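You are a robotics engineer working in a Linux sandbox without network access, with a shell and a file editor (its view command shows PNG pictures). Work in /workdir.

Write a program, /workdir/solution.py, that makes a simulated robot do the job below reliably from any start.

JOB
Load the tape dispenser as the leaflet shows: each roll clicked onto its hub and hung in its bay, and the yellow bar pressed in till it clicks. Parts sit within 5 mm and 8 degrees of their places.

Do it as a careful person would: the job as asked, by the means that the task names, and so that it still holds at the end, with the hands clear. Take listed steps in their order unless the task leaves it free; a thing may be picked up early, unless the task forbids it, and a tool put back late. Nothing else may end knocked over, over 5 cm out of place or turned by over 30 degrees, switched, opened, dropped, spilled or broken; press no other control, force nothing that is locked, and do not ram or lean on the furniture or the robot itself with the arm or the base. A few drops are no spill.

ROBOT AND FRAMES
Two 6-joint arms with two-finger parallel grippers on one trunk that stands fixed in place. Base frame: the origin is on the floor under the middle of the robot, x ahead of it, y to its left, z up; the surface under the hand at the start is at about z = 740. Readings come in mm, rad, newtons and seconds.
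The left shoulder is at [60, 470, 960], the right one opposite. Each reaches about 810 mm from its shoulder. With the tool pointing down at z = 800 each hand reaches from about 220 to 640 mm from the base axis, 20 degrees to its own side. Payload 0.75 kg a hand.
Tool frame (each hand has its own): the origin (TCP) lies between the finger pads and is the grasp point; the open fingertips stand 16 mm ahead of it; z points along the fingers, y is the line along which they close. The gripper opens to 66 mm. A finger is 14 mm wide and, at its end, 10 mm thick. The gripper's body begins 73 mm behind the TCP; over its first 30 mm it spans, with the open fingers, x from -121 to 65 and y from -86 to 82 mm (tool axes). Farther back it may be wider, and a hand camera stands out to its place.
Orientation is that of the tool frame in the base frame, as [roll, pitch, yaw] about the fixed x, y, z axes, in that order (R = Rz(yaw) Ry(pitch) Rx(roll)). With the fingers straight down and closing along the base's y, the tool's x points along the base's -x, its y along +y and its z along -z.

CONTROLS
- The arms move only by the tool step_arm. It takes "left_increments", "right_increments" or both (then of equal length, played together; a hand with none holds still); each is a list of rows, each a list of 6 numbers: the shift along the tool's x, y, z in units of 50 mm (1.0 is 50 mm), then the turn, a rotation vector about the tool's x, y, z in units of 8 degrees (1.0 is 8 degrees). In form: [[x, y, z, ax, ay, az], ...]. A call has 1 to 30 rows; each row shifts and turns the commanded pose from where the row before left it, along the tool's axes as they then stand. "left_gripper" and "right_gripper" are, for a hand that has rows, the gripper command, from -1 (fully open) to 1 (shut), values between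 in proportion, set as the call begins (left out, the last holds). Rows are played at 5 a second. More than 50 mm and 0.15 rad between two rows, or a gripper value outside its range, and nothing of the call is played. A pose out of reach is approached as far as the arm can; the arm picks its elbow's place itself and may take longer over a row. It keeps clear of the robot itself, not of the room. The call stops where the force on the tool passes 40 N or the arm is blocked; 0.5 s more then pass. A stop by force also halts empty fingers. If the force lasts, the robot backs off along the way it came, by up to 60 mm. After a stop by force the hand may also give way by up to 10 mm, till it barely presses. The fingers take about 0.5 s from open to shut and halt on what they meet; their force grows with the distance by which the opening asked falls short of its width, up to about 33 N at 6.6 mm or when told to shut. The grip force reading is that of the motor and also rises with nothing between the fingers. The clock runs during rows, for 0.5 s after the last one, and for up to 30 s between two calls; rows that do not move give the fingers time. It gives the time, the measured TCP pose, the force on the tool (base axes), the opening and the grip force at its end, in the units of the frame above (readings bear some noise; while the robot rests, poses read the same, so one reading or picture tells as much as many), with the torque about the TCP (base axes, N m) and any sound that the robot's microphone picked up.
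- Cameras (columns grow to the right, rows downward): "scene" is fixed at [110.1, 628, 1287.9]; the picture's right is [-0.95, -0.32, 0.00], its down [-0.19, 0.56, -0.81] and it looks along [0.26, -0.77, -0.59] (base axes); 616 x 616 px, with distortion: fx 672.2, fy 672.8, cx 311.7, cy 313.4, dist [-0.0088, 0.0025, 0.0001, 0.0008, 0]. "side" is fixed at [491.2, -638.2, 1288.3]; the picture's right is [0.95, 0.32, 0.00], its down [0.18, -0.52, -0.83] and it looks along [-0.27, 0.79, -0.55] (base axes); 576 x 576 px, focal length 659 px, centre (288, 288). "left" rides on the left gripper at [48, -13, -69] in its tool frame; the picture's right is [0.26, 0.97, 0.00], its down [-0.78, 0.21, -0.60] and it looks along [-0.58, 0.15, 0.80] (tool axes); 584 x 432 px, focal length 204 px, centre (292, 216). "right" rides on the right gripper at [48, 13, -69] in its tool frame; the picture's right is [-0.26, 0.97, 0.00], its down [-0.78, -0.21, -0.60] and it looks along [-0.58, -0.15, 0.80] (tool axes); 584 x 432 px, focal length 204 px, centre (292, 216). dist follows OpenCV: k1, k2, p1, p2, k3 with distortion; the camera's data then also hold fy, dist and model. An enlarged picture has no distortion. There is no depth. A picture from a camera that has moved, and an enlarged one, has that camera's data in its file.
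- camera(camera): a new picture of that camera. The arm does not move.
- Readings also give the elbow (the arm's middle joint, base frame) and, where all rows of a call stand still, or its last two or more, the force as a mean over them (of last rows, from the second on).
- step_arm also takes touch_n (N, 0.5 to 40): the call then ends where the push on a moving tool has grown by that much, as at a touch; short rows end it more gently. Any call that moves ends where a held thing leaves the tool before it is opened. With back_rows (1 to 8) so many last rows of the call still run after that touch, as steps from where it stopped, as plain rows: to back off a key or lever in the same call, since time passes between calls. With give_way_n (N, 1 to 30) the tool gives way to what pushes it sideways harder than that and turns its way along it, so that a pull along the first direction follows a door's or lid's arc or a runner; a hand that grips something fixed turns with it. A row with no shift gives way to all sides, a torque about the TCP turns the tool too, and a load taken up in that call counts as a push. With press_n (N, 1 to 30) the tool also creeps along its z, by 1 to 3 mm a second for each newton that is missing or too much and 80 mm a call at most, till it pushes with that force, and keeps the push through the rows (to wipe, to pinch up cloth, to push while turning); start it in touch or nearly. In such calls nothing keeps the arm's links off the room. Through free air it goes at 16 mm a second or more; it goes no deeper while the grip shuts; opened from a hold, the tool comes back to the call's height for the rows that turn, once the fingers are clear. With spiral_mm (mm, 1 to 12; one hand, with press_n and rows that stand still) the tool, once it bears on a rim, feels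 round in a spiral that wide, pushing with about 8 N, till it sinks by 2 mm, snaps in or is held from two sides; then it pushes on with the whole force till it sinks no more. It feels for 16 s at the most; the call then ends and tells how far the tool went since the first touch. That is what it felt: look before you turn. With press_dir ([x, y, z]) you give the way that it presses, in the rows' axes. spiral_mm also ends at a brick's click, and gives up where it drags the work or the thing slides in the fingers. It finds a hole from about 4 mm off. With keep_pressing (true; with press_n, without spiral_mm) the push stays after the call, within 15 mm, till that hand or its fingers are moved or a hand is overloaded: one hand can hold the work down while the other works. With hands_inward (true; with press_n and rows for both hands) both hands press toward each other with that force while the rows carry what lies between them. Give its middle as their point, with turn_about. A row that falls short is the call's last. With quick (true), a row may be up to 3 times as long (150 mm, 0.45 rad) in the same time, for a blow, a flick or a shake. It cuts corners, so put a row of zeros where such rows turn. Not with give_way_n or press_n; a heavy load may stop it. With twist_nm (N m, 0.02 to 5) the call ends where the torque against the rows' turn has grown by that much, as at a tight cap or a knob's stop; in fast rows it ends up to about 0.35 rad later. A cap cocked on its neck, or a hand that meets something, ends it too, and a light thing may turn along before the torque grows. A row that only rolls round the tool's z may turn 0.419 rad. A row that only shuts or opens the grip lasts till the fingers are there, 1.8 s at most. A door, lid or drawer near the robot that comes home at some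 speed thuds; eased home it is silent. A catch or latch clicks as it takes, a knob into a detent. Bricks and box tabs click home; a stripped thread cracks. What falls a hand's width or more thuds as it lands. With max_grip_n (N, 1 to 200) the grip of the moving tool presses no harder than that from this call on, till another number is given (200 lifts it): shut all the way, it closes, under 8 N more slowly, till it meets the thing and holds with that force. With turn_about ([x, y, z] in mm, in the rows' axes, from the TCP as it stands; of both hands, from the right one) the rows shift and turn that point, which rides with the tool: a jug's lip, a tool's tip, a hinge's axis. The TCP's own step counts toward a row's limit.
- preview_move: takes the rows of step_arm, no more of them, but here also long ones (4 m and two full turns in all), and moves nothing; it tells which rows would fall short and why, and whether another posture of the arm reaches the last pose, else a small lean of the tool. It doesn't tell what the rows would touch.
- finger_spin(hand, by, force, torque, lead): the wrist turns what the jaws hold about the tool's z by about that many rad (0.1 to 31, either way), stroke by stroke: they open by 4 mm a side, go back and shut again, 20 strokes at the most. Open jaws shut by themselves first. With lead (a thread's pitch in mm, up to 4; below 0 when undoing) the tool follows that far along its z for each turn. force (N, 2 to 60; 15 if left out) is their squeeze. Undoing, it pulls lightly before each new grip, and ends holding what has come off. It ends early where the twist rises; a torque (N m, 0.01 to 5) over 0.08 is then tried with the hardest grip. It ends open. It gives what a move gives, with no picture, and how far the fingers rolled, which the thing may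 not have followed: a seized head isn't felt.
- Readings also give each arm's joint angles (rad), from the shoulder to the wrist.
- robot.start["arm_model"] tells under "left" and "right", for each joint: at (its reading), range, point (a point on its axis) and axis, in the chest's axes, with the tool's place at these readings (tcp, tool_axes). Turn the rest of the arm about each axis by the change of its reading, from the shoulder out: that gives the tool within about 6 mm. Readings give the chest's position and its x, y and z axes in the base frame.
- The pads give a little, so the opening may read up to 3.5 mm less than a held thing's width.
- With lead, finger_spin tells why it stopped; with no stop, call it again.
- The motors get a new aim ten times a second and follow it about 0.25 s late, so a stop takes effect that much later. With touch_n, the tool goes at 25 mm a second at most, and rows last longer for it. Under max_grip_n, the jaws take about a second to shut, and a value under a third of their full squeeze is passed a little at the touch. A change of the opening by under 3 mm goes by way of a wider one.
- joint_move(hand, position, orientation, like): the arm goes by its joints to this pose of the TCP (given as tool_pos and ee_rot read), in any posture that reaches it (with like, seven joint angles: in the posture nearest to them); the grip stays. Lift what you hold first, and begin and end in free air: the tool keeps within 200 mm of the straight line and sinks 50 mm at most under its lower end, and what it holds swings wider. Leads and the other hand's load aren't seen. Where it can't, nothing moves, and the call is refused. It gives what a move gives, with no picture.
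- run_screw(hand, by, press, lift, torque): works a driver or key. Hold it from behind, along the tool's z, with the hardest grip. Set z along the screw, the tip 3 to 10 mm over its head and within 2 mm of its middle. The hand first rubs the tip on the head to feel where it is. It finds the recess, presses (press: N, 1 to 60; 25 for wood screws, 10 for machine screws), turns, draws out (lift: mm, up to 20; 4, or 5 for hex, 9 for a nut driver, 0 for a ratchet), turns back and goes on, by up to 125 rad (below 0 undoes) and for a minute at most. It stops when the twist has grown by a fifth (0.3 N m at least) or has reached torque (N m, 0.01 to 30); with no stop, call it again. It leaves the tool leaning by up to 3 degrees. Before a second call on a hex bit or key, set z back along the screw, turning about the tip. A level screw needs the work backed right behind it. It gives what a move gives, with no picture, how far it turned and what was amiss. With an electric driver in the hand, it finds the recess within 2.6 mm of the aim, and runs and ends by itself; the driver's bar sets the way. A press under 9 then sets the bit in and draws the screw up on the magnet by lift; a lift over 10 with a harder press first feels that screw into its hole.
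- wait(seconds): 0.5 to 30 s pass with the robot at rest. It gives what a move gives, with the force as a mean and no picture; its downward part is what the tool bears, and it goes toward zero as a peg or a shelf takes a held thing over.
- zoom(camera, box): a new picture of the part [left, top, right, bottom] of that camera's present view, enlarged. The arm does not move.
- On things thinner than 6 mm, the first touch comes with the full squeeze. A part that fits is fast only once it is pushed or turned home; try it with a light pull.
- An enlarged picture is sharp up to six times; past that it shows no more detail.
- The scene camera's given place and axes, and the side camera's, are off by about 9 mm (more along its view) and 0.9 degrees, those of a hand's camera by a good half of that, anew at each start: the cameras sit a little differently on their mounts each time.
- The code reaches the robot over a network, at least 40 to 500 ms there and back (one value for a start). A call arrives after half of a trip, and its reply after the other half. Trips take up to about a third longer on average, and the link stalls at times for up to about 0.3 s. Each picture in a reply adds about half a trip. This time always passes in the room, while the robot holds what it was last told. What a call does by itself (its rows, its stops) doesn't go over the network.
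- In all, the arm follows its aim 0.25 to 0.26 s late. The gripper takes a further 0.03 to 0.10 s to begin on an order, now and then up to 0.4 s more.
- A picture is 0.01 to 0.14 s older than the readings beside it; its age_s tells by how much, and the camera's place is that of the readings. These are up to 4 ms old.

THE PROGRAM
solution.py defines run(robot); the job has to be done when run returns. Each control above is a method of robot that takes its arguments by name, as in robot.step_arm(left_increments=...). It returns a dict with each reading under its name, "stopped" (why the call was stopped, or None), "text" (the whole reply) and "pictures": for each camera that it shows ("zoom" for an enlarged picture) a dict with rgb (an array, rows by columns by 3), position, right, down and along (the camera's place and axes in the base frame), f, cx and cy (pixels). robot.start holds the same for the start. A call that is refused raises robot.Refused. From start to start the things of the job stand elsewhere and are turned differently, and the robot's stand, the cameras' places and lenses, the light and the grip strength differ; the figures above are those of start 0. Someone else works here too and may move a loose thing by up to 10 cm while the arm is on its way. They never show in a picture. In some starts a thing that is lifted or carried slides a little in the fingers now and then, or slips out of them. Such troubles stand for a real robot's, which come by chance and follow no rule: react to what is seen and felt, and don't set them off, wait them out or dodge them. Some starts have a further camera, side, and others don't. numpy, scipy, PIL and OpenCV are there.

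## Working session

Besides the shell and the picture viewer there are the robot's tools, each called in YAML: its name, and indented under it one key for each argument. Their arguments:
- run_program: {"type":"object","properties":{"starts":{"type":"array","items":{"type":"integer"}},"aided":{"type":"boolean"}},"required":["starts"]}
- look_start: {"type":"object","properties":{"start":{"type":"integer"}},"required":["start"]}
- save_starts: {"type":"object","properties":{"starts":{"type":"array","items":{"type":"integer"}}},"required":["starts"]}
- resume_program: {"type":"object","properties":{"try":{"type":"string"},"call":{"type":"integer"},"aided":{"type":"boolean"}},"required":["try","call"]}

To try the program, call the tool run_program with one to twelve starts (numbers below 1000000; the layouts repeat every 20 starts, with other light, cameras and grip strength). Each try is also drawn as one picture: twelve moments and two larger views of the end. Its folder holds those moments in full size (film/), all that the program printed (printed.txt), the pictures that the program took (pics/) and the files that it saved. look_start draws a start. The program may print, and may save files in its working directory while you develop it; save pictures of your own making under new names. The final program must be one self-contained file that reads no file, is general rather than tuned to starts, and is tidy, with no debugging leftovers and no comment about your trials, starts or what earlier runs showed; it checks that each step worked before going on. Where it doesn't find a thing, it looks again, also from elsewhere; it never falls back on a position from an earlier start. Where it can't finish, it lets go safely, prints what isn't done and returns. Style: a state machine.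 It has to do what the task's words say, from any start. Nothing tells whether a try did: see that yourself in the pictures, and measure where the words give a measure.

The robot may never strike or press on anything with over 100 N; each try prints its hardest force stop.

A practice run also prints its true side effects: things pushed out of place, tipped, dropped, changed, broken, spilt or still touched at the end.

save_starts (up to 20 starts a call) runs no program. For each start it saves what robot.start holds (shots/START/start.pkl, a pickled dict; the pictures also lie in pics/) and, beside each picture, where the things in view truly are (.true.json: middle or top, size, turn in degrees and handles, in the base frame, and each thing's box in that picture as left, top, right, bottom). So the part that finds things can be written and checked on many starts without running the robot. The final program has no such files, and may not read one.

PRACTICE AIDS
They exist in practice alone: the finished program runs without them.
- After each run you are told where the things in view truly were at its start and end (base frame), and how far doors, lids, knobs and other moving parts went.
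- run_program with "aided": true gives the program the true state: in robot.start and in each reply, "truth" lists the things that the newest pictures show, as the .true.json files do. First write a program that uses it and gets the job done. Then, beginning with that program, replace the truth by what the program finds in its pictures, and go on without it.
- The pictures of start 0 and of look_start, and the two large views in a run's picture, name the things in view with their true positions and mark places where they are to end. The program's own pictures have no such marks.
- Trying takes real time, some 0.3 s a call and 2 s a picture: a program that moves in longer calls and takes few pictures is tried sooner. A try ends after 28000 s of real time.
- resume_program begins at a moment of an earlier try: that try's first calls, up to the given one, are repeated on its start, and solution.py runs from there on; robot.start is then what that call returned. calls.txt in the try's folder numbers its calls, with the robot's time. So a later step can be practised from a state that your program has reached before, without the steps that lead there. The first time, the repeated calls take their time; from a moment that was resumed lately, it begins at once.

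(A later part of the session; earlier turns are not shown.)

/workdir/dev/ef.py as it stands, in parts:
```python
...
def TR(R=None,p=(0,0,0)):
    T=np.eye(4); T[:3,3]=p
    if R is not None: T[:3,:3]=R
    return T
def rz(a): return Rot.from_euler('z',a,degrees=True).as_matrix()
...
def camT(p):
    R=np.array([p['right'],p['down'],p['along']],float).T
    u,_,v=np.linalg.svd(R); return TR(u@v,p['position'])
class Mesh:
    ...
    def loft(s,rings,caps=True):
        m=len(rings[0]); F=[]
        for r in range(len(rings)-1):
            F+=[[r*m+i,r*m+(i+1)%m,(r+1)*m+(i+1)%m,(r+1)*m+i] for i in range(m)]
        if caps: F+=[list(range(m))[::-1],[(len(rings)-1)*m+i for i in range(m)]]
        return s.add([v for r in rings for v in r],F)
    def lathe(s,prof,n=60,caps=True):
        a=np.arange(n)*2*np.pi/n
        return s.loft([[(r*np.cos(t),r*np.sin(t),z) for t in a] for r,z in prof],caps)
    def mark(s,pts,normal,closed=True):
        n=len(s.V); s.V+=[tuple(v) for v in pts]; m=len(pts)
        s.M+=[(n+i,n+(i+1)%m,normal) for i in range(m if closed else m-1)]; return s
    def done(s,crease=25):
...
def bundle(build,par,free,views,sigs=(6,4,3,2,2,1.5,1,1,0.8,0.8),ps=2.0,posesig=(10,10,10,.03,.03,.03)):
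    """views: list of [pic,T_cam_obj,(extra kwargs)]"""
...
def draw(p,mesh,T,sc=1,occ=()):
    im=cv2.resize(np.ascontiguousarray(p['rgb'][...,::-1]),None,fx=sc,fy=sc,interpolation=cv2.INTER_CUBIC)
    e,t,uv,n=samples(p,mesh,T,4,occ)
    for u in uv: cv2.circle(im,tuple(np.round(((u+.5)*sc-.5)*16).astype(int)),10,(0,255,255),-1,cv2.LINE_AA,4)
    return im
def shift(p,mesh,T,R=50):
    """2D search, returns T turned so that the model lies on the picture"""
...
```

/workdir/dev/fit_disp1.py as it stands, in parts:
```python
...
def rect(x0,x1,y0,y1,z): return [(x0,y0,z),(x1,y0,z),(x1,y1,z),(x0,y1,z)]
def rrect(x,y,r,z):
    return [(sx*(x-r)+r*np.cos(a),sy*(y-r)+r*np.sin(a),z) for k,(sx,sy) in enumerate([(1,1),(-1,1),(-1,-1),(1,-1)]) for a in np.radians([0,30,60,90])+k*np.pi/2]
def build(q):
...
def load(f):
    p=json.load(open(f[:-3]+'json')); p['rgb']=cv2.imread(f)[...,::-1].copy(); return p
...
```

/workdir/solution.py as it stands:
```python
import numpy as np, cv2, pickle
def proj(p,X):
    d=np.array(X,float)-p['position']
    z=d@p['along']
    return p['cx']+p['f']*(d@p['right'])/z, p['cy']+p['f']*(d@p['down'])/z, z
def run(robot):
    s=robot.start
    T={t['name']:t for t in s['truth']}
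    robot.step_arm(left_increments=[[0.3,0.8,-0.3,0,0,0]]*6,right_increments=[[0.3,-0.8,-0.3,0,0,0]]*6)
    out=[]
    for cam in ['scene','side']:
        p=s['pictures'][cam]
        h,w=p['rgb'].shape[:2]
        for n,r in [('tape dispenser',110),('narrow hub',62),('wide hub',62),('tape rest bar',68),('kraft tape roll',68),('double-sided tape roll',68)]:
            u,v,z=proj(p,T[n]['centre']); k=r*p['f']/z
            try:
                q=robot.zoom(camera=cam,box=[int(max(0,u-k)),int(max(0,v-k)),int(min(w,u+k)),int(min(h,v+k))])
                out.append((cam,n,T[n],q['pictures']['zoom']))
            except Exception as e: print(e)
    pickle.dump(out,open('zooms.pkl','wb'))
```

View /tmp/z.png

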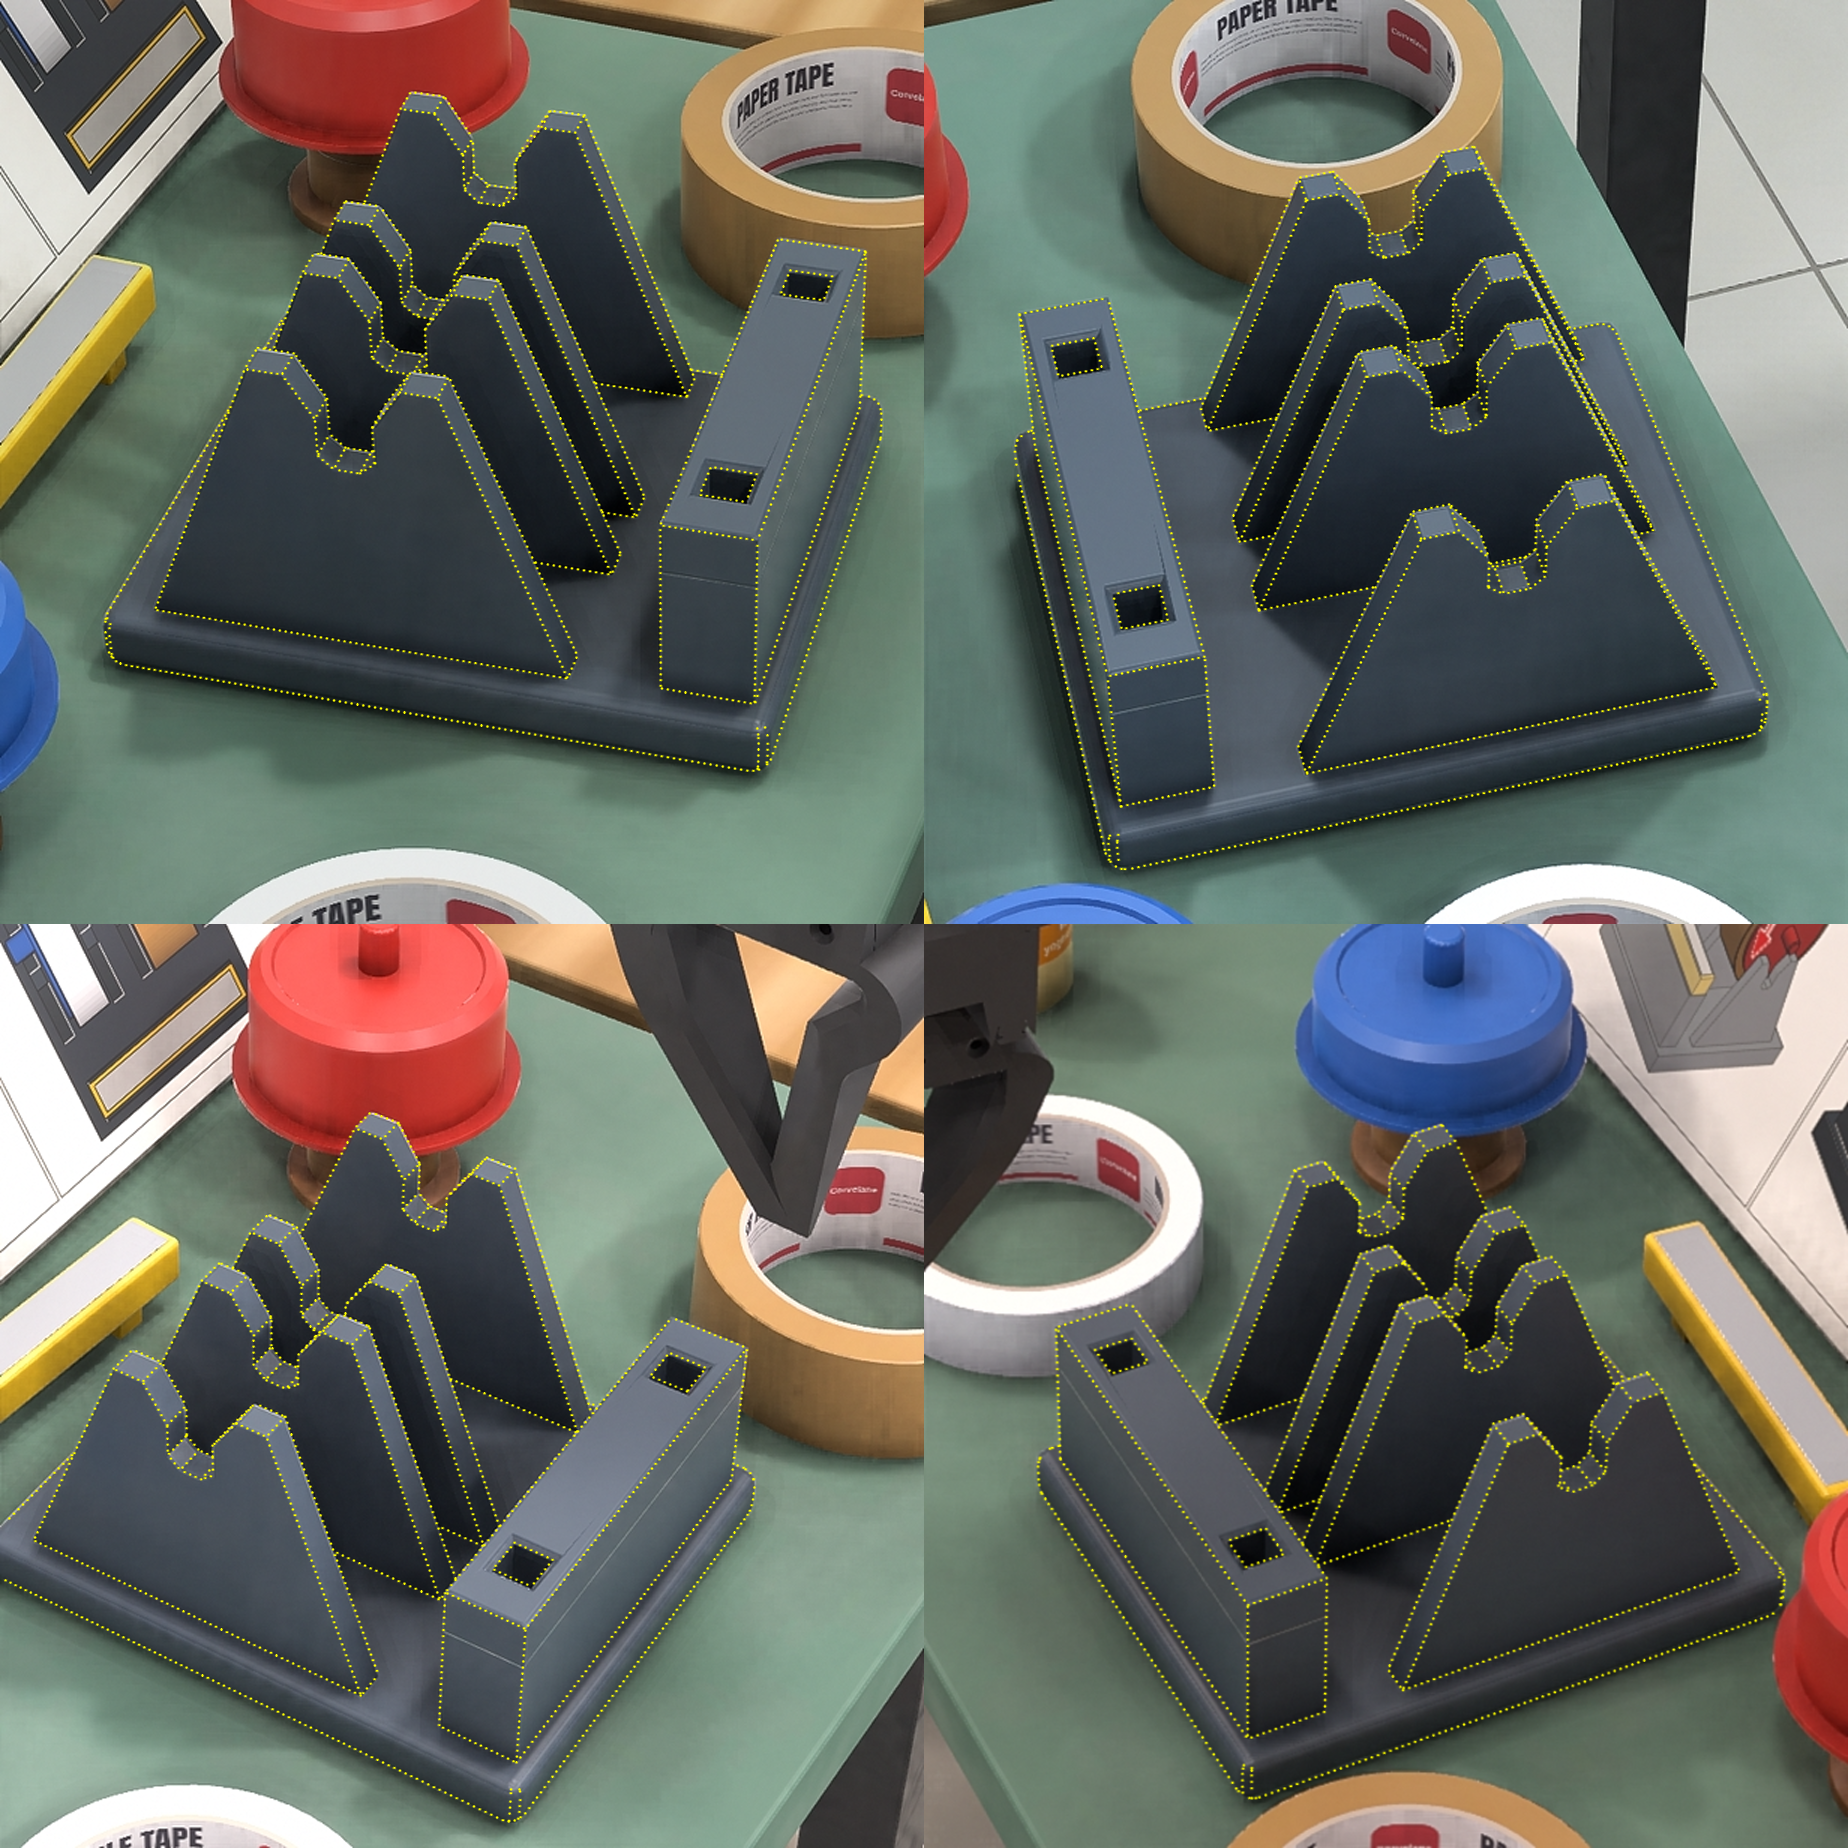

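```bash
cd /workdir; cat > dev/fit_parts.py <<'E'
import sys; sys.path.insert(0,'dev')
from ef import *; import pickle,json
from fit_disp1 import rect,rrect
Z=pickle.load(open('runs/004_start0/zooms.pkl','rb'))+pickle.load(open('runs/004_start18/zooms.pkl','rb'))
def hub(q,extra=0):
    globals().update(q); e=extra
    return Mesh().lathe([(ra,0),(ra,zf0),(rf,zf0),(rf,zf1),(rd,zf1),(rd,zc+e),(rt,zt+e),(ri,zt+e),(ri,zr+e),(ra,zr+e),(ra,54.5+e),(ra-.5,55.5+e),(ra-1.5,56+e)])
def roll(q,h=24):
    globals().update(q)
    return Mesh().lathe([(rin,0),(ro,0),(ro,h+dh),(rin,h+dh),(rin,0)],caps=False)
def bar(q):
    globals().update(q); r=rb
    m=Mesh().loft([rrect(bx-r*(1-np.sin(a)),by-r*(1-np.sin(a)),r*np.sin(a)+.05,z0+r*s*np.cos(a)) for z0,s,A in((zb+r,-1,(0,22.5,45,67.5,90)),(zT-r,1,(90,67.5,45,22.5,0))) for a in np.radians(A)])
    for x in(-40,40): m.loft([rect(x-pw,x+pw,-pw,pw,z) for z in(0,zb)])
    return m.mark(rect(-mx,mx,-my,my,26),(0,0,1))
ims=[]
def go(names,build,par,free,kw):
    vs=[]
    for cam,n,t,p in Z:
        if n in names:
            T=np.linalg.inv(camT(p))@TR(rz(t['yaw']),t['centre'][:2]+[t['foot_top_z'][0]])
            vs.append([p,shift(p,build(par,**kw[n]).done(),T,110),kw[n]])
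    bundle(build,par,[],vs,sigs=(8,6,4,3),posesig=(10,10,10,.003,.003,.003))
    par,sd=bundle(build,par,free,vs,sigs=(5,4,3,3,2,2,2,1.5,1.5,1,1,1),posesig=(5,5,5,.002,.002,.002))
    print(names,{k:(round(v,1)) for k,v in par.items()})
    for v in vs[:2] if len(vs)<5 else (vs[0],vs[2],vs[3],vs[5]): ims.append(cv2.resize(draw(v[0],build(par,**v[2]).done(),v[1]),(500,500),interpolation=cv2.INTER_AREA))
P=dict(ra=6,zf0=14,zf1=16,rf=42.5,rd=37.7,zc=38,rt=34,zt=42,ri=31,zr=40)
go(['narrow hub','wide hub'],hub,P,[k for k in P if k!='rf'],{'narrow hub':{},'wide hub':{'extra':12}})
go(['kraft tape roll'],roll,dict(rin=38,ro=51,dh=0),['rin','dh'],{'kraft tape roll':{'h':36}})
go(['double-sided tape roll'],roll,dict(rin=38,ro=49,dh=0),['rin','dh'],{'double-sided tape roll':{}})
P=dict(rb=2,bx=58,by=9,zb=10,zT=25.5,pw=4.7,mx=55,my=6.5)
go(['tape rest bar'],bar,P,[k for k in P if k!='bx'],{'tape rest bar':{}})
ims=ims[:4]+[ims[4],ims[6]]+ims[8:]
cv2.imwrite('/tmp/z.png',np.vstack([np.hstack(ims[:4]),np.hstack(ims[4:8])]))
E
python3 dev/fit_parts.py | sed 's/np.float64//g'
```

```text
['narrow hub', 'wide hub'] {'ra': (5.9), 'zf0': (14.8), 'zf1': (14.9), 'rf': 42.5, 'rd': (37.3), 'zc': (36.9), 'rt': (33.8), 'zt': (40.9), 'ri': (30.7), 'zr': (40.8)}
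['kraft tape roll'] {'rin': (37.8), 'ro': 51, 'dh': (-0.5)}
['double-sided tape roll'] {'rin': (37.8), 'ro': 49, 'dh': (-0.6)}
['tape rest bar'] {'rb': (1.9), 'bx': 58, 'by': (9.1), 'zb': (10.3), 'zT': (24.5), 'pw': (5.1), 'mx': (55.4), 'my': (7.1)}
```

View /tmp/z.png

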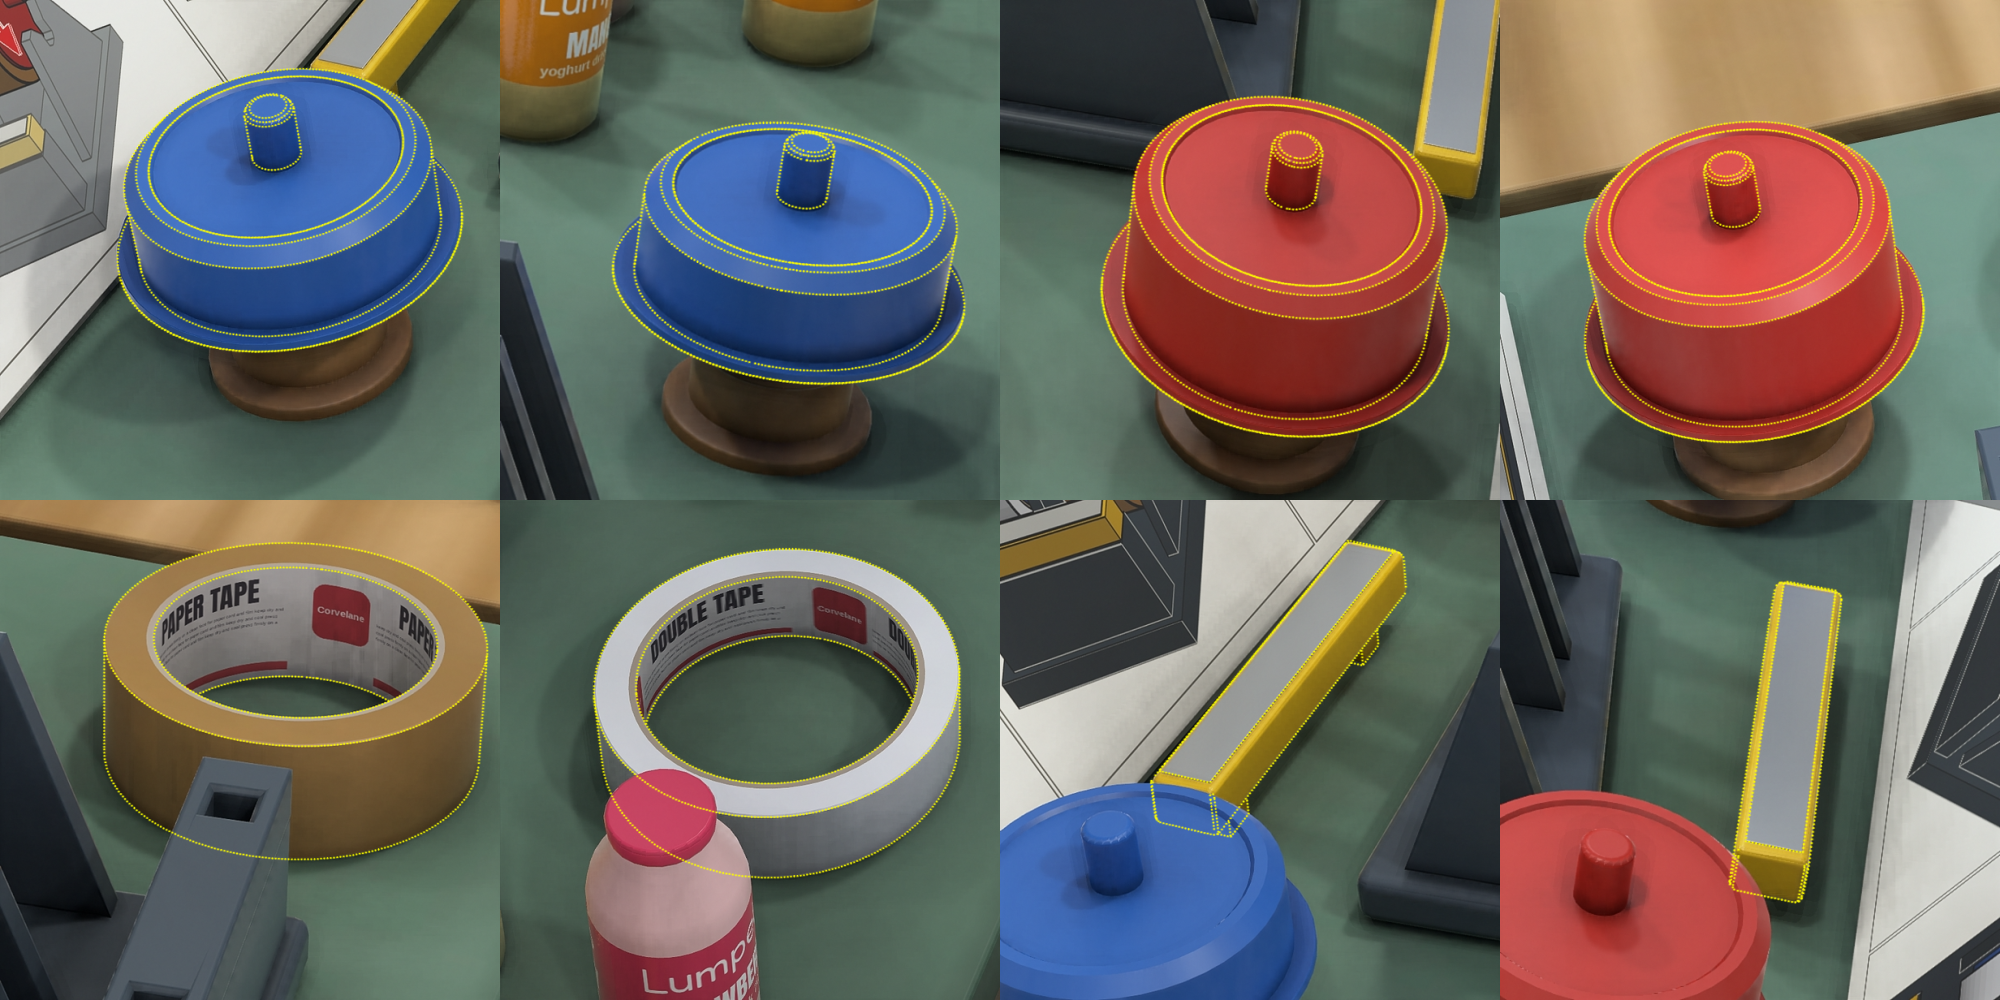

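```bash
cd /workdir
cat > dev/kin.py <<'E'
import numpy as np, cv2, pickle
from scipy.spatial.transform import Rotation as Rot
def TR(R=None,p=(0,0,0)):
    T=np.eye(4); T[:3,3]=p
    if R is not None: T[:3,:3]=R
    return T
def rot(ax,a): return Rot.from_rotvec(np.eye(3)[ax]*a).as_matrix()
RT=np.array([[0,0,1],[0,1,0],[-1,0,0.]]); DOWN=np.diag([-1.,1,-1])
UP=np.hypot(59.55,300); UA=np.arctan2(59.55,300)
LIM=np.array([[-3.05,3.05],[-1.81,1.22],[.04,3.1],[-3.05,3.05],[-1.83,2.19],[-3.05,3.05]])
def fk(h,q):
    s=-1 if h=='left' else 1
    A=rot(2,s*q[0]); p=np.array([60,-470*s,960.])+A@rot(1,q[1])@[59.55,0,300]
    A=A@rot(1,q[1]+q[2]-np.pi/2); p=p+A[:,0]*300
    A=A@rot(0,s*q[3])@rot(1,q[4])@rot(0,s*q[5])@RT
    return TR(A,p+A[:,2]*199.7)
def ik(h,T,near=None):
    s=-1 if h=='left' else 1
    w=T[:3,3]-T[:3,2]*199.7-[60,-470*s,960]; d=np.linalg.norm(w)
    if d>UP+299.9: return None
    hd=np.arctan2(w[1],w[0]); el=np.arctan2(w[2],np.hypot(*w[:2]))
    a=np.arccos((UP**2+d*d-300**2)/(2*UP*d)); b=np.arccos((300**2+d*d-UP**2)/(600*d))
    q1=np.pi/2-el-a-UA; pit=b-el
    M=(rot(2,hd)@rot(1,pit)).T@T[:3,:3]@RT.T; out=[]
    for f in(1,-1):
        q=np.array([s*hd,q1,pit-q1+np.pi/2,s*np.arctan2(f*M[1,0],-f*M[2,0]),f*np.arccos(np.clip(M[0,0],-1,1)),s*np.arctan2(f*M[0,1],f*M[0,2])])
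        if near is not None: q[[3,5]]+=2*np.pi*np.round((near-q)[[3,5]]/2/np.pi)
        out.append(q)
    if near is None: return out
    return min(out,key=lambda q:np.abs(q-near).sum())
def pose(r,h): return TR(Rot.from_euler('xyz',r[h+'_ee_rot']).as_matrix(),r[h+'_tool_pos'])
def joints(r,h): return np.delete(r[h+'_joint angles'],2)
def row(A,B):
    D=np.linalg.inv(A)@B
    return [float(v) for v in np.r_[D[:3,3]/50,np.degrees(Rot.from_matrix(D[:3,:3]).as_rotvec())/8]]
E
cat > dev/exp1.py <<'E'
class Arm:
    def __init__(s,robot,h,log): s.robot=robot; s.h=h; s.r=robot.start; s.c=ik(h,pose(s.r,h),joints(s.r,h)); s.log=log
    def to(s,q,tag='',still=0,**kw):
        n=1
        while True:
            Ts=[fk(s.h,s.c+(q-s.c)*i/n) for i in range(n+1)]; rows=[row(a,b) for a,b in zip(Ts,Ts[1:])]
            if max(max(np.linalg.norm(r[:3])/.8,np.linalg.norm(r[3:])) for r in rows)<1: break
            n+=1
        rows+=[[0]*6]*still
        for i in range(0,len(rows),30): s.r=s.robot.step_arm(**{s.h+'_increments':rows[i:i+30]},**kw)
        s.c=q.copy(); s.log.append(dict(h=s.h,tag=tag,c=q.copy(),r={k:v for k,v in s.r.items() if k!='pictures'}))
        if s.r['stopped']: print(tag,s.r['stopped'])
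    def pic(s): s.log[-1]['pic']=s.robot.camera(camera=s.h)['pictures'][s.h]
def run(robot):
    log=[]; L=Arm(robot,'left',log); R=Arm(robot,'right',log)
    T={t['name']:t for t in robot.start['truth']}; c=np.array(T['tape dispenser']['centre'])
    rng=np.random.default_rng(0)
    for A,O in((L,R),(R,L)):
        sg=1 if A is L else -1
        O.to(ik(O.h,TR(DOWN,[300,-sg*330,1050]),O.c))
        q0=ik(A.h,TR(DOWN,c+[25,0,135]),A.c)
        if q0 is not None and A is L:
            A.to(q0)
            for j,st in enumerate([.004,.003,.003,.008,.012,.03]):
                q=q0.copy()
                for i,d in enumerate([1]*8+[-1]*16+[1]*12+[-4]):
                    q[j]+=d*st; A.to(q,f'j{j}')
                    if i in(7,15,23,31): A.pic()
        n=0
        while n<22:
            Rm=rot(2,rng.uniform(-2,2))@rot(1,rng.uniform(-.7,.7))@rot(0,rng.uniform(-.5,.5))@DOWN
            Tt=TR(Rm,c-Rm@[-20,0,rng.uniform(130,190)])
            q=ik(A.h,Tt,A.c)
            if q is None or (q<LIM[:,0]+.1).any() or (q>LIM[:,1]-.1).any() or q[4]<.3 or Tt[2,3]<905 or abs(q[5]-A.c[5])>2: continue
            A.to(q,'rand',still=2); A.pic(); n+=1
    pickle.dump((T,robot.start['pictures'],log),open('log.pkl','wb'))
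E
cat dev/kin.py dev/exp1.py > solution.py
python3 - <<'E'
import sys; sys.path.insert(0,'dev')
from kin import *
for s in range(3):
    d=pickle.load(open(f'shots/{s}/start.pkl','rb'))
    for h in('left','right'):
        q=np.delete(d['arm_model'][h]['at'],2); print(np.round(fk(h,q)[:3,3]-pose(d,h)[:3,3],2),np.abs(fk(h,q)-pose(d,h))[:3,:3].max().round(4),np.abs(ik(h,pose(d,h),q)-q).max().round(4))
E
```

```text
[ 0.17 -0.22  0.04] 0.0013 0.0045
[-0.26 -0.17 -0.  ] 0.0006 0.0008
[ 0.15 -0.03  0.03] 0.0015 0.0018
[-0.01 -0.19  0.21] 0.0012 0.0024
[ 0.    0.1  -0.15] 0.0022 0.0028
[-0.16  0.01  0.07] 0.0018 0.0018
```

run_program:
  starts: [0]
  aided: true

```text
start 0: the program ran to its end; ended at 441 s after 337 calls; force stops 0; side effects: none; picture: runs/005_start0/film.png
truly, at the start (base frame, mm): tape dispenser middle [373.0, 8.0, 785.0], turned -85.0 degrees; narrow hub middle [465.0, 150.0, 793.0], turned -90.0 degrees; wide hub middle [465.0, -130.0, 799.0], turned -90.0 degrees; double-sided tape roll middle [328.0, 180.0, 752.0], turned -80.0 degrees; kraft tape roll middle [331.0, -156.0, 758.0], turned -79.0 degrees; tape rest bar middle [500.0, 13.0, 753.0], turned -89.0 degrees; kraft snack box right lid corner flap middle [386.0, -322.0, 743.0], turned to -0.0 degrees (shut 90.0, open 0.0); kraft snack box lid lip middle [295.0, -322.0, 744.0], turned to 12.0 degrees (shut 90.0, open 0.0); leaflet middle [621.0, 10.0, 873.0], turned -90.0 degrees; kraft snack box right lid tongue middle [387.0, -358.0, 744.0], turned to -0.0 degrees (shut 36.0, open 0.0); strawberry drink middle [312.0, 279.0, 782.0], turned -20.0 degrees; mango drink middle [382.0, 279.0, 782.0], turned -20.0 degrees; kraft snack box right lid skirt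 middle [385.0, -395.0, 743.0], turned to 12.0 degrees (shut 90.0, open 0.0); kraft snack box left lid corner flap middle [204.0, -322.0, 743.0], turned to -0.0 degrees (shut 90.0, open 0.0); kraft snack box lid middle [295.0, -395.0, 740.0], turned to -0.0 degrees (shut 90.0, open 0.0); kraft snack box left lid tongue middle [203.0, -358.0, 744.0], turned to -0.0 degrees (shut 36.0, open 0.0)
truly, at the end (base frame, mm): tape dispenser middle [373.0, 8.0, 785.0], turned -85.0 degrees; narrow hub middle [465.0, 150.0, 793.0], turned -90.0 degrees; wide hub middle [465.0, -130.0, 799.0], turned -90.0 degrees; double-sided tape roll middle [328.0, 180.0, 752.0], turned -80.0 degrees; kraft tape roll middle [331.0, -156.0, 758.0], turned -79.0 degrees; tape rest bar middle [500.0, 13.0, 753.0], turned -89.0 degrees; leaflet middle [621.0, 10.0, 873.0], turned -90.0 degrees; mango drink middle [312.0, 347.0, 782.0], turned -90.0 degrees; strawberry drink middle [312.0, 279.0, 782.0], turned -20.0 degrees; strawberry drink middle [382.0, 347.0, 782.0], turned -55.0 degrees; kraft snack box right lid corner flap middle [386.0, -322.0, 743.0], turned to -0.0 degrees (shut 90.0, open 0.0); strawberry drink middle [312.0, 415.0, 782.0], turned -90.0 degrees; mango drink middle [382.0, 279.0, 782.0], turned -20.0 degrees; mango drink middle [382.0, 415.0, 782.0], turned -55.0 degrees; kraft snack box lid lip middle [295.0, -322.0, 744.0], turned to 12.0 degrees (shut 90.0, open 0.0); kraft snack box right lid tongue middle [387.0, -358.0, 744.0], turned to -0.0 degrees (shut 36.0, open 0.0)
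truly, parts that move: kraft snack box right lid corner flap turns from 90 (shut) to 0 (open) degrees: -0 at the start, -0 to -0 on the way, -0 at the end; kraft snack box lid lip turns from 90 (shut) to 0 (open) degrees: 12 at the start, 12 to 12 on the way, 12 at the end; kraft snack box right lid tongue turns from 36 (shut) to 0 (open) degrees: -0 at the start, -0 to -0 on the way, -0 at the end; kraft snack box right lid skirt turns from 90 (shut) to 0 (open) degrees: 12 at the start, 12 to 12 on the way, 12 at the end; kraft snack box left lid corner flap turns from 90 (shut) to 0 (open) degrees: -0 at the start, -0 to -0 on the way, -0 at the end; kraft snack box lid turns from 90 (shut) to 0 (open) degrees: -0 at the start, -0 to -0 on the way, -0 at the end; kraft snack box left lid tongue turns from 36 (shut) to 0 (open) degrees: -0 at the start, -0 to -0 on the way, -0 at the end; kraft snack box left lid skirt turns from 90 (shut) to 0 (open) degrees: 12 at the start, 12 to 12 on the way, 12 at the end
```

```bash
cd /workdir; cat > dev/an1.py <<'E'
import sys; sys.path.insert(0,'dev')
from kin import *
np.set_printoptions(linewidth=220,suppress=True,precision=1)
T,P,log=pickle.load(open('runs/005_start0/log.pkl','rb'))
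for j in range(6):
    L=[l for l in log if l['tag']==f'j{j}']
    print(j,'c-q',np.round([1000*(l['c']-joints(l['r'],l['h']))[j] for l in L]).astype(int))
for h in('left','right'):
  prev=None
  for l in log:
    if l['h']==h:
        if l['tag']=='rand': print(h[0],np.round(1000*(l['c']-joints(l['r'],h))).astype(int),'moved',np.round(100*(l['c']-prev)).astype(int),'q',np.round(100*l['c']).astype(int))
        prev=l['c']
E
python3 dev/an1.py
```

```text
0 c-q [-1  3  7  6  6  5  5  6  2 -2 -6 -7 -7 -6 -8 -7 -4 -6 -7 -6 -6 -7 -5 -4  0  4  8  8  4  4  5  7  6  5  5  6 -7]
1 c-q [  3   6   9  13  16  16  19  22  17  12   9   8   3   2  -3  -6  -9 -12 -11 -12 -15 -18  -7 -12  -7  -3   0   3   6   9  12  15  18  21   9  12   0]
2 c-q [-23 -14 -15 -12 -16 -13 -12 -10 -13 -13  -2 -14 -18 -14 -17 -20 -20 -19 -19 -22 -11 -17 -20 -25 -22 -16 -14 -11 -17 -14 -18 -19 -19 -16 -15 -12 -22]
3 c-q [ 1  2  3  2  3  4  5  1 -3 -6 -4 -3 -4 -5 -4 -5 -3 -6 -5 -6 -7 -6 -4 -6  3  3  4  3  4  3  2  2  5  6  5  4 -3]
4 c-q [-3 16 16 12  2 19 -1 17 -4  1 -5 12  5  4  6 -1  3 12 -4  2 -2  6  6 -1  8  4 11 12  9  7 20 20  9 13  4 19 10]
5 c-q [ 6  2  8  3  2  5  2  6 -3 -7 -2 -6 -2 -8 -5 -2 -6 -2 -6 -3 -5 -4 -8 -4  5  5  4  4  8  3  7  7  4  6  4  8 -3]
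l [ -3 -12  -4  -5   0  13] moved [-31 -33  64  61 -34  76] q [ 63  58 123  61 131 170]
l [ -1   8 -31  -1  14  -1] moved [ 45   1 -11 -74  -4  87] q [108  59 112 -14 127 257]
l [  3  16 -27  -4   7  -8] moved [   9   28  -46  -12   40 -112] q [117  87  66 -26 167 145]
l [-3 -8  3 -4 -1  7] moved [ -29  -74  136   66 -122 -135] q [ 88  14 202  40  46  10]
l [  0  15 -23   8   4  -5] moved [  44   13  -26 -102   44  107] q [132  27 176 -63  89 116]
l [ -9  29 -51   2  22 -17] moved [  -2   74 -139   10  102 -162] q [130 101  37 -52 192 -45]
l [  1 -17  -5   4   0 -10] moved [ 10 -26  60 -14 -33 -17] q [140  75  97 -67 159 -62]
l [ -7  18 -34   1  12  -1] moved [ -9  32 -69  19  35 177] q [131 106  28 -48 193 115]
l [ -3 -13 -10   1   6  -2] moved [ -37  -22   26   54  -12 -113] q [ 94  84  54   6 181   1]
l [-6 -5 -6 -1  5 -2] moved [ -4 -52 104   6 -87 -67] q [ 89  33 158  12  94 -65]
l [-2 10  2 -3 -1  6] moved [ -27   77 -120   52   95  119] q [ 62 110  38  63 189  54]
l [  0  -9 -10  -2   4   8] moved [ 40 -55  70 -68 -47   1] q [102  54 108  -4 143  55]
l [  2  22 -38   0  18   2] moved [ 22  27 -37 -31  21 174] q [124  81  71 -35 163 229]
l [ -4  -6 -14   1   9   1] moved [-16 -12  12  23 -10  32] q [108  69  83 -13 153 261]
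l [  2 -12  -1   2  -2 -13] moved [  29  -24   68  -50  -38 -164] q [137  45 150 -63 115  97]
l [ -1 -10 -25  -2   4  11] moved [-51  -3  -8  89  -7   6] q [ 86  42 142  26 108 102]
l [  1  10 -18   5   2 -16] moved [  47   17  -16  -88   25 -159] q [133  59 126 -62 133 -57]
l [ -1  14 -26  -2   5   8] moved [-62  12 -25 109  15 128] q [ 71  70 101  47 148  71]
l [  6 -14  -2  -4   4   5] moved [ 21  -6   6 -34 -19 166] q [ 92  64 107  13 129 237]
l [-4 10 -6  1  3 -1] moved [ -28    2    3   44   15 -171] q [ 64  67 110  57 144  66]
l [ -2 -16   1  -1  -3  -6] moved [ 41  -7   7 -67 -15 -14] q [105  59 117 -10 129  52]
l [ -3 -10  -8   7   6  -9] moved [ 43 -11  40 -72 -14 105] q [148  49 157 -82 115 157]
r [ 3  2 -9  7 -1  0] moved [ 16  95 -81  55 -11  12] q [ 69  68 108  55 141  65]
r [  0 -74 143  10 -80  14] moved [ 42  27 -67 -67  40  52] q [110  96  41 -12 181 117]
r [ -4 -16   8   9  -5   1] moved [ -27  -77  147   66 -123   84] q [ 83  18 188  54  57 201]
r [  2   3 -11   6  -2 -11] moved [  44   26  -47  -97   58 -146] q [126  44 141 -44 116  56]
r [ 1  4 11  6 -6 -1] moved [-44   4   5  82 -15 -17] q [ 82  48 146  39 100  39]
r [ 1  0 -9  7  0  5] moved [ 44  12 -30 -79  35  21] q [126  60 115 -41 135  60]
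r [ -3 -21  30  12 -20   3] moved [ -9  32 -62  13  42 -65] q [117  91  53 -28 177  -5]
r [  6 -25  10   1  -8   7] moved [ 24 -39  95 -43 -65 140] q [140  52 147 -71 113 135]
r [ -2 -24  -7   8  -1   6] moved [-56  -7 -14 102  -1  49] q [ 85  46 133  30 111 184]
r [  1 -22   4   9  -2   2] moved [ 36  -9  22 -69 -22  89] q [121  36 155 -39  90 273]
r [-1 -9 12  9 -9 -6] moved [-31  43 -84  56  66 -28] q [ 90  79  71  18 156 246]
r [ 6 -6  6 -1 -6 -4] moved [  6   5  -5  -7   6 -93] q [ 96  84  67  11 161 152]
r [ -5 -20  32   6 -22 -13] moved [ -6   6 -11   8  11 -77] q [ 90  90  56  19 173  75]
r [ -2 -25  48   6 -30  -5] moved [-10   6  -4  19   1  38] q [ 79  95  51  38 174 113]
r [ -3 -30  15   6  -4  -9] moved [ -13  -18   35   11  -15 -135] q [ 67  77  86  49 159 -22]
r [  0 -23  14   8  -7 -11] moved [ 21 -32  49 -33 -46 -44] q [ 88  45 136  17 113 -65]
r [  3 -19   8   3  -6   3] moved [ 37 -19  43 -71 -35 140] q [124  27 178 -54  78  74]
r [  3 -14  16   7 -14  13] moved [   2   61 -105   14   79  127] q [126  88  73 -40 157 201]
r [  6 -23   8   3  -1  -5] moved [   6  -41   71  -14  -43 -125] q [132  46 144 -54 114  76]
r [ -5 -11  12  11  -8   2] moved [  -8   52 -102   17   70  -26] q [124  98  42 -37 184  50]
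r [ -3 -19  12  12  -8 -14] moved [ -42  -69  138   81 -117 -102] q [ 82  29 180  44  67 -51]
r [ -4   7 -12   8   3  -7] moved [-22  20 -38  17  51 -47] q [ 61  49 142  61 118 -99]
```

```bash
cd /workdir; cat > dev/an1.py <<'E'
import sys; sys.path.insert(0,'dev')
from kin import *
np.set_printoptions(linewidth=220,suppress=True,precision=1)
T,P,log=pickle.load(open('runs/005_start0/log.pkl','rb'))
for j in (1,2,4):
    L=[l for l in log if l['tag']==f'j{j}']; q0=L[-1]['c']
    print(j)
    for l in L[:30 if j==1 else 20]:
        r=l['r']; C=fk('left',l['c']); M=pose(r,'left')
        print(round(r['time'],1),round(1000*(l['c']-q0)[j]),np.round(1000*(joints(r,'left')-q0)).astype(int),'err',M[:3,3]-C[:3,3],np.round(1000*Rot.from_matrix(M[:3,:3]@C[:3,:3].T).as_rotvec()),r['left_force'])
E
python3 dev/an1.py
```

```text
1
48.5 3 [  7   0  20   2 -13   2] err [-3.6 -1.5 -4.6] [ 3.  3. -6.] [7.9, -10.3, 1.7]
49.6 6 [ 5  0 22  2 -8  2] err [-4.3 -0.5 -3.8] [ 6.  5. -6.] [-0.4, 1.0, -1.5]
50.8 9 [  5   0  26   2 -15   0] err [-3.5 -1.3 -1.9] [-1.  2. -6.] [5.9, -8.7, 2.6]
51.9 12 [  5  -1  36   2 -22   0] err [-3.5 -1.  -3.1] [-1. -0. -6.] [3.5, -6.2, 0.8]
52.9 15 [  5  -1  34   2 -22   0] err [-3.3 -1.  -1.4] [-4. -2. -4.] [-0.3, -1.8, -0.4]
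54.0 18 [ 5  2 20  0 -3  0] err [-3.9 -0.1  2.9] [ 1. -1. -4.] [-3.1, 4.6, -0.5]
55.3 21 [ 5  2 20  0 -8  0] err [-3.  -0.7  4.5] [-6. -5. -4.] [-0.4, 1.7, 1.1]
56.3 24 [  5   2  27   0 -17   0] err [-2.5 -1.3  4.6] [-11.  -7.  -4.] [2.4, -3.5, 1.9]
58.2 21 [  5   4  26   0 -11   0] err [-2.9 -0.8  2.7] [-3. -3. -4.] [-4.9, 6.4, 0.0]
59.4 18 [ 5  6 20  0 -3  0] err [-3.5  0.3  1.6] [ 3.  1. -4.] [-8.5, 11.4, -2.1]
60.5 15 [ 5  6 19  0  1  0] err [-3.8  0.8  0.2] [ 7.  3. -4.] [-8.0, 11.3, -2.4]
61.6 12 [ 5  4 20  0 -8  0] err [-3.2 -0.2 -1.7] [ 2.  2. -4.] [1.8, -1.2, 1.1]
62.8 9 [ 5  6 17  0  3  0] err [-3.8  1.1 -3.2] [12.  9. -4.] [-6.9, 9.2, -2.3]
63.9 6 [ 5  4 17  2 -6  0] err [-3.3 -0.5 -4.2] [ 6.  6. -4.] [4.3, -6.2, 1.5]
65.1 3 [ 3  6 17  3 -4  0] err [-3.4 -0.1 -5.9] [ 9.  8. -4.] [1.8, -2.8, 0.4]
66.2 0 [ 3  6 13  2  1  0] err [-3.5  0.5 -6.7] [14. 10. -4.] [1.4, -1.7, -0.2]
68.0 -3 [ 3  6 12  0  3 -2] err [-3.6  0.9 -8.1] [18. 12. -4.] [-4.3, 4.6, -2.8]
69.1 -6 [ 3  6  6  0  8 -2] err [-3.5  1.1 -8.3] [20. 14. -4.] [-3.9, 5.7, -3.0]
70.2 -9 [ 3  2 15  0 -8 -2] err [ -2.4  -0.3 -10.7] [13. 10. -4.] [9.4, -13.0, -0.3]
71.3 -12 [ 3  0 15  0 -8 -2] err [ -2.6  -0.  -11.9] [15. 12. -4.] [7.7, -11.1, -0.3]
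72.5 -15 [ 3  0 13  0  3 -2] err [ -3.8   1.4 -12.9] [25. 18. -4.] [0.7, 0.1, -2.6]
73.5 -18 [ 3  0 12  0  4 -2] err [ -3.8   1.5 -14.1] [27. 20. -4.] [-0.4, 1.5, -4.1]
74.6 -21 [  3 -14  19   0 -10  -2] err [-2.4 -0.  -9.6] [11.  9. -4.] [10.5, -13.6, 1.3]
75.7 -24 [  3 -12  15   0   1  -2] err [ -3.3   1.1 -11. ] [21. 16. -4.] [0.4, -0.1, -2.5]
77.4 -21 [  3 -14  17   0  -6  -2] err [-2.8  0.6 -8.9] [13. 10. -4.] [7.1, -10.9, 1.0]
78.5 -18 [  3 -15  24   2 -13  -2] err [-2.1 -0.1 -8.4] [10.  7. -4.] [9.4, -13.5, 1.3]
79.6 -15 [  3 -15  22   2  -8  -2] err [-2.7  0.5 -6.7] [11.  7. -4.] [1.9, -2.6, -0.4]
80.7 -12 [  3 -15  26   2 -11  -2] err [-2.6  0.6 -5.4] [ 8.  5. -4.] [0.8, -1.9, -1.0]
81.7 -9 [  3 -15  26   2 -13  -2] err [-2.4  0.4 -3.5] [ 4.  3. -4.] [3.0, -4.3, 2.0]
83.0 -6 [  2 -15  24   2  -4  -2] err [-2.9  1.3 -1.8] [ 6.  6. -4.] [-5.3, 7.4, -3.7]
2
92.7 3 [  2  -1  26   2 -15  -2] err [-1.7 -0.3 -5.9] [ 4.  3. -4.] [7.9, -10.9, 2.0]
93.9 6 [ 2  0 20  2 -1 -2] err [-2.6  1.2 -4.4] [11.  8. -4.] [-2.2, 3.1, -2.0]
94.9 9 [ 2 -1 24  2 -8 -2] err [-1.5  0.  -3.4] [ 3.  4. -4.] [6.2, -8.5, 3.0]
96.0 12 [ 2 -1 24  2 -3 -2] err [-1.6  0.2 -3. ] [ 4.  5. -4.] [-0.6, 0.9, -0.6]
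97.2 15 [ 2 -1 31  2 -8 -2] err [-1.7 -0.1 -3.3] [ 1.  3. -4.] [7.6, -9.6, 1.8]
98.3 18 [ 2 -1 31  2 -4 -2] err [-1.6  0.3 -2.6] [ 3.  3. -3.] [0.0, -1.0, 0.2]
99.4 21 [ 2 -1 33  2 -4 -2] err [-1.5  0.1 -2.2] [ 3.  3. -4.] [0.8, -1.8, -0.6]
100.5 24 [ 2 -3 34  2 -6 -2] err [-1.1 -0.3 -1.4] [ 0. -0. -4.] [6.4, -8.5, 1.7]
102.2 21 [ 2 -3 34  2 -6 -2] err [-1.6  0.1 -2.1] [ 3.  3. -4.] [2.7, -3.7, 0.4]
103.3 18 [ 2 -1 31  2  3 -2] err [-2.7  1.7 -2.9] [12.  8. -4.] [-6.6, 7.8, -2.6]
104.5 15 [ 2 -1 17  2 10 -2] err [-2.   1.1  0.2] [ 7.  7. -4.] [-4.8, 6.5, -0.9]
105.6 12 [ 2 -3 26  2 -8 -2] err [-1.2  0.1 -2.8] [ 3.  2. -4.] [6.4, -9.9, 1.7]
106.7 9 [ 2 -3 27  2 -8 -2] err [-1.6  0.5 -3.9] [ 5.  4. -4.] [4.8, -5.2, -0.4]
107.8 6 [ 2 -1 20  2  3 -2] err [-2.8  1.8 -3.6] [13. 10. -4.] [-6.3, 7.6, -2.2]
109.0 3 [ 2 -1 20  0 -8 -2] err [-1.5  0.8 -4.1] [ 6.  3. -4.] [2.5, -4.1, 1.0]
110.0 0 [ 2 -1 20  0 -8 -2] err [-1.8  1.1 -4.9] [ 9.  5. -4.] [2.4, -2.6, 0.1]
111.8 -3 [ 2 -1 17  0 -1 -2] err [-2.6  2.4 -5.3] [14.  9. -4.] [-5.6, 7.9, -2.4]
112.9 -6 [ 2 -1 13  2 -1 -2] err [-2.9  1.9 -5.3] [13. 12. -4.] [-4.6, 6.4, -1.6]
114.0 -9 [ 2 -1 10  0 -6 -2] err [-1.7  0.9 -4.7] [ 8.  5. -4.] [3.3, -4.7, 0.3]
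115.2 -12 [ 2 -1 10  0 -4 -2] err [-2.1  1.5 -5.5] [11.  9. -4.] [-0.5, -0.2, -1.8]
4
181.3 12 [ 2 -3 10  2 15 -2] err [-2.   1.1 -1.3] [ 6.  5. -2.] [-7.6, 8.8, -1.6]
182.5 24 [ 2 -5 20  2  8 -2] err [-0.5 -0.5 -2.9] [-2. -2. -2.] [6.0, -8.8, 1.9]
183.7 36 [ 2 -5 24  3 20 -2] err [-1.7 -0.1 -3.7] [-1.  3. -2.] [4.3, -5.9, 0.9]
184.8 48 [ 2 -7 22  2 36 -2] err [-1.3  0.4 -3.1] [ 1.  4. -2.] [3.1, -4.5, 1.5]
186.1 60 [ 2 -5 15  0 58 -2] err [-1.8  0.9 -1.6] [ 5.  5. -3.] [-5.8, 8.1, -1.9]
187.2 72 [ 2 -7 22  0 53 -2] err [-0.3 -0.5 -3.4] [-3. -2. -3.] [6.5, -8.6, 2.3]
188.3 84 [ 2 -5 12  0 85 -2] err [-1.6  1.4 -1. ] [ 8.  3. -1.] [-5.2, 7.5, -2.2]
189.6 96 [ 2 -7 24  0 79 -2] err [-0.6  0.4 -3.6] [ 1. -1. -3.] [2.8, -3.2, -0.4]
191.3 84 [ 2 -5 12  0 88 -2] err [-1.9  1.8 -1. ] [ 9.  4. -2.] [-6.7, 10.1, -1.9]
192.4 72 [ 2 -5 12  2 71 -2] err [-1.8  0.9 -0.7] [ 3.  5. -2.] [-2.3, 2.2, -1.0]
193.6 60 [ 2 -5 10  2 65 -2] err [-2.1  1.2 -0.2] [ 6.  7. -3.] [-2.9, 4.2, -0.7]
194.6 48 [ 2 -7 20  0 36 -2] err [-0.8  0.1 -2.4] [-0. -0. -2.] [7.1, -8.4, 1.5]
195.7 36 [ 2 -5 20  0 31 -2] err [-1.8  1.6 -2.7] [ 8.  5. -2.] [-0.5, 0.8, -0.5]
196.8 24 [ 2 -5 19  3 20 -2] err [-2.4  1.3 -2.7] [ 7.  7. -2.] [-2.6, 3.9, -1.0]
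197.9 12 [ 2 -5 20  0  6 -2] err [-1.8  1.4 -2.6] [ 6.  5. -2.] [0.0, 0.8, -0.3]
199.0 0 [ 2 -5 13  3  1 -2] err [-2.3  1.1 -1.7] [ 7.  7. -2.] [-5.3, 7.8, -1.8]
200.7 -12 [  2  -5  15   2 -15  -2] err [-1.6  0.9 -1.3] [ 5.  5. -2.] [-0.3, -0.9, 0.1]
201.8 -24 [  2  -7  22   0 -36  -2] err [-1.   0.7 -3.1] [ 2.  0. -2.] [6.8, -8.7, 1.4]
202.9 -36 [  2  -5  15   0 -32  -2] err [-2.3  2.  -2. ] [11.  7. -2.] [-6.6, 9.8, -1.9]
204.0 -48 [  2  -5  15  -2 -50  -2] err [-1.3  1.  -1.2] [ 5.  2. -2.] [1.0, -1.6, 0.8]
```

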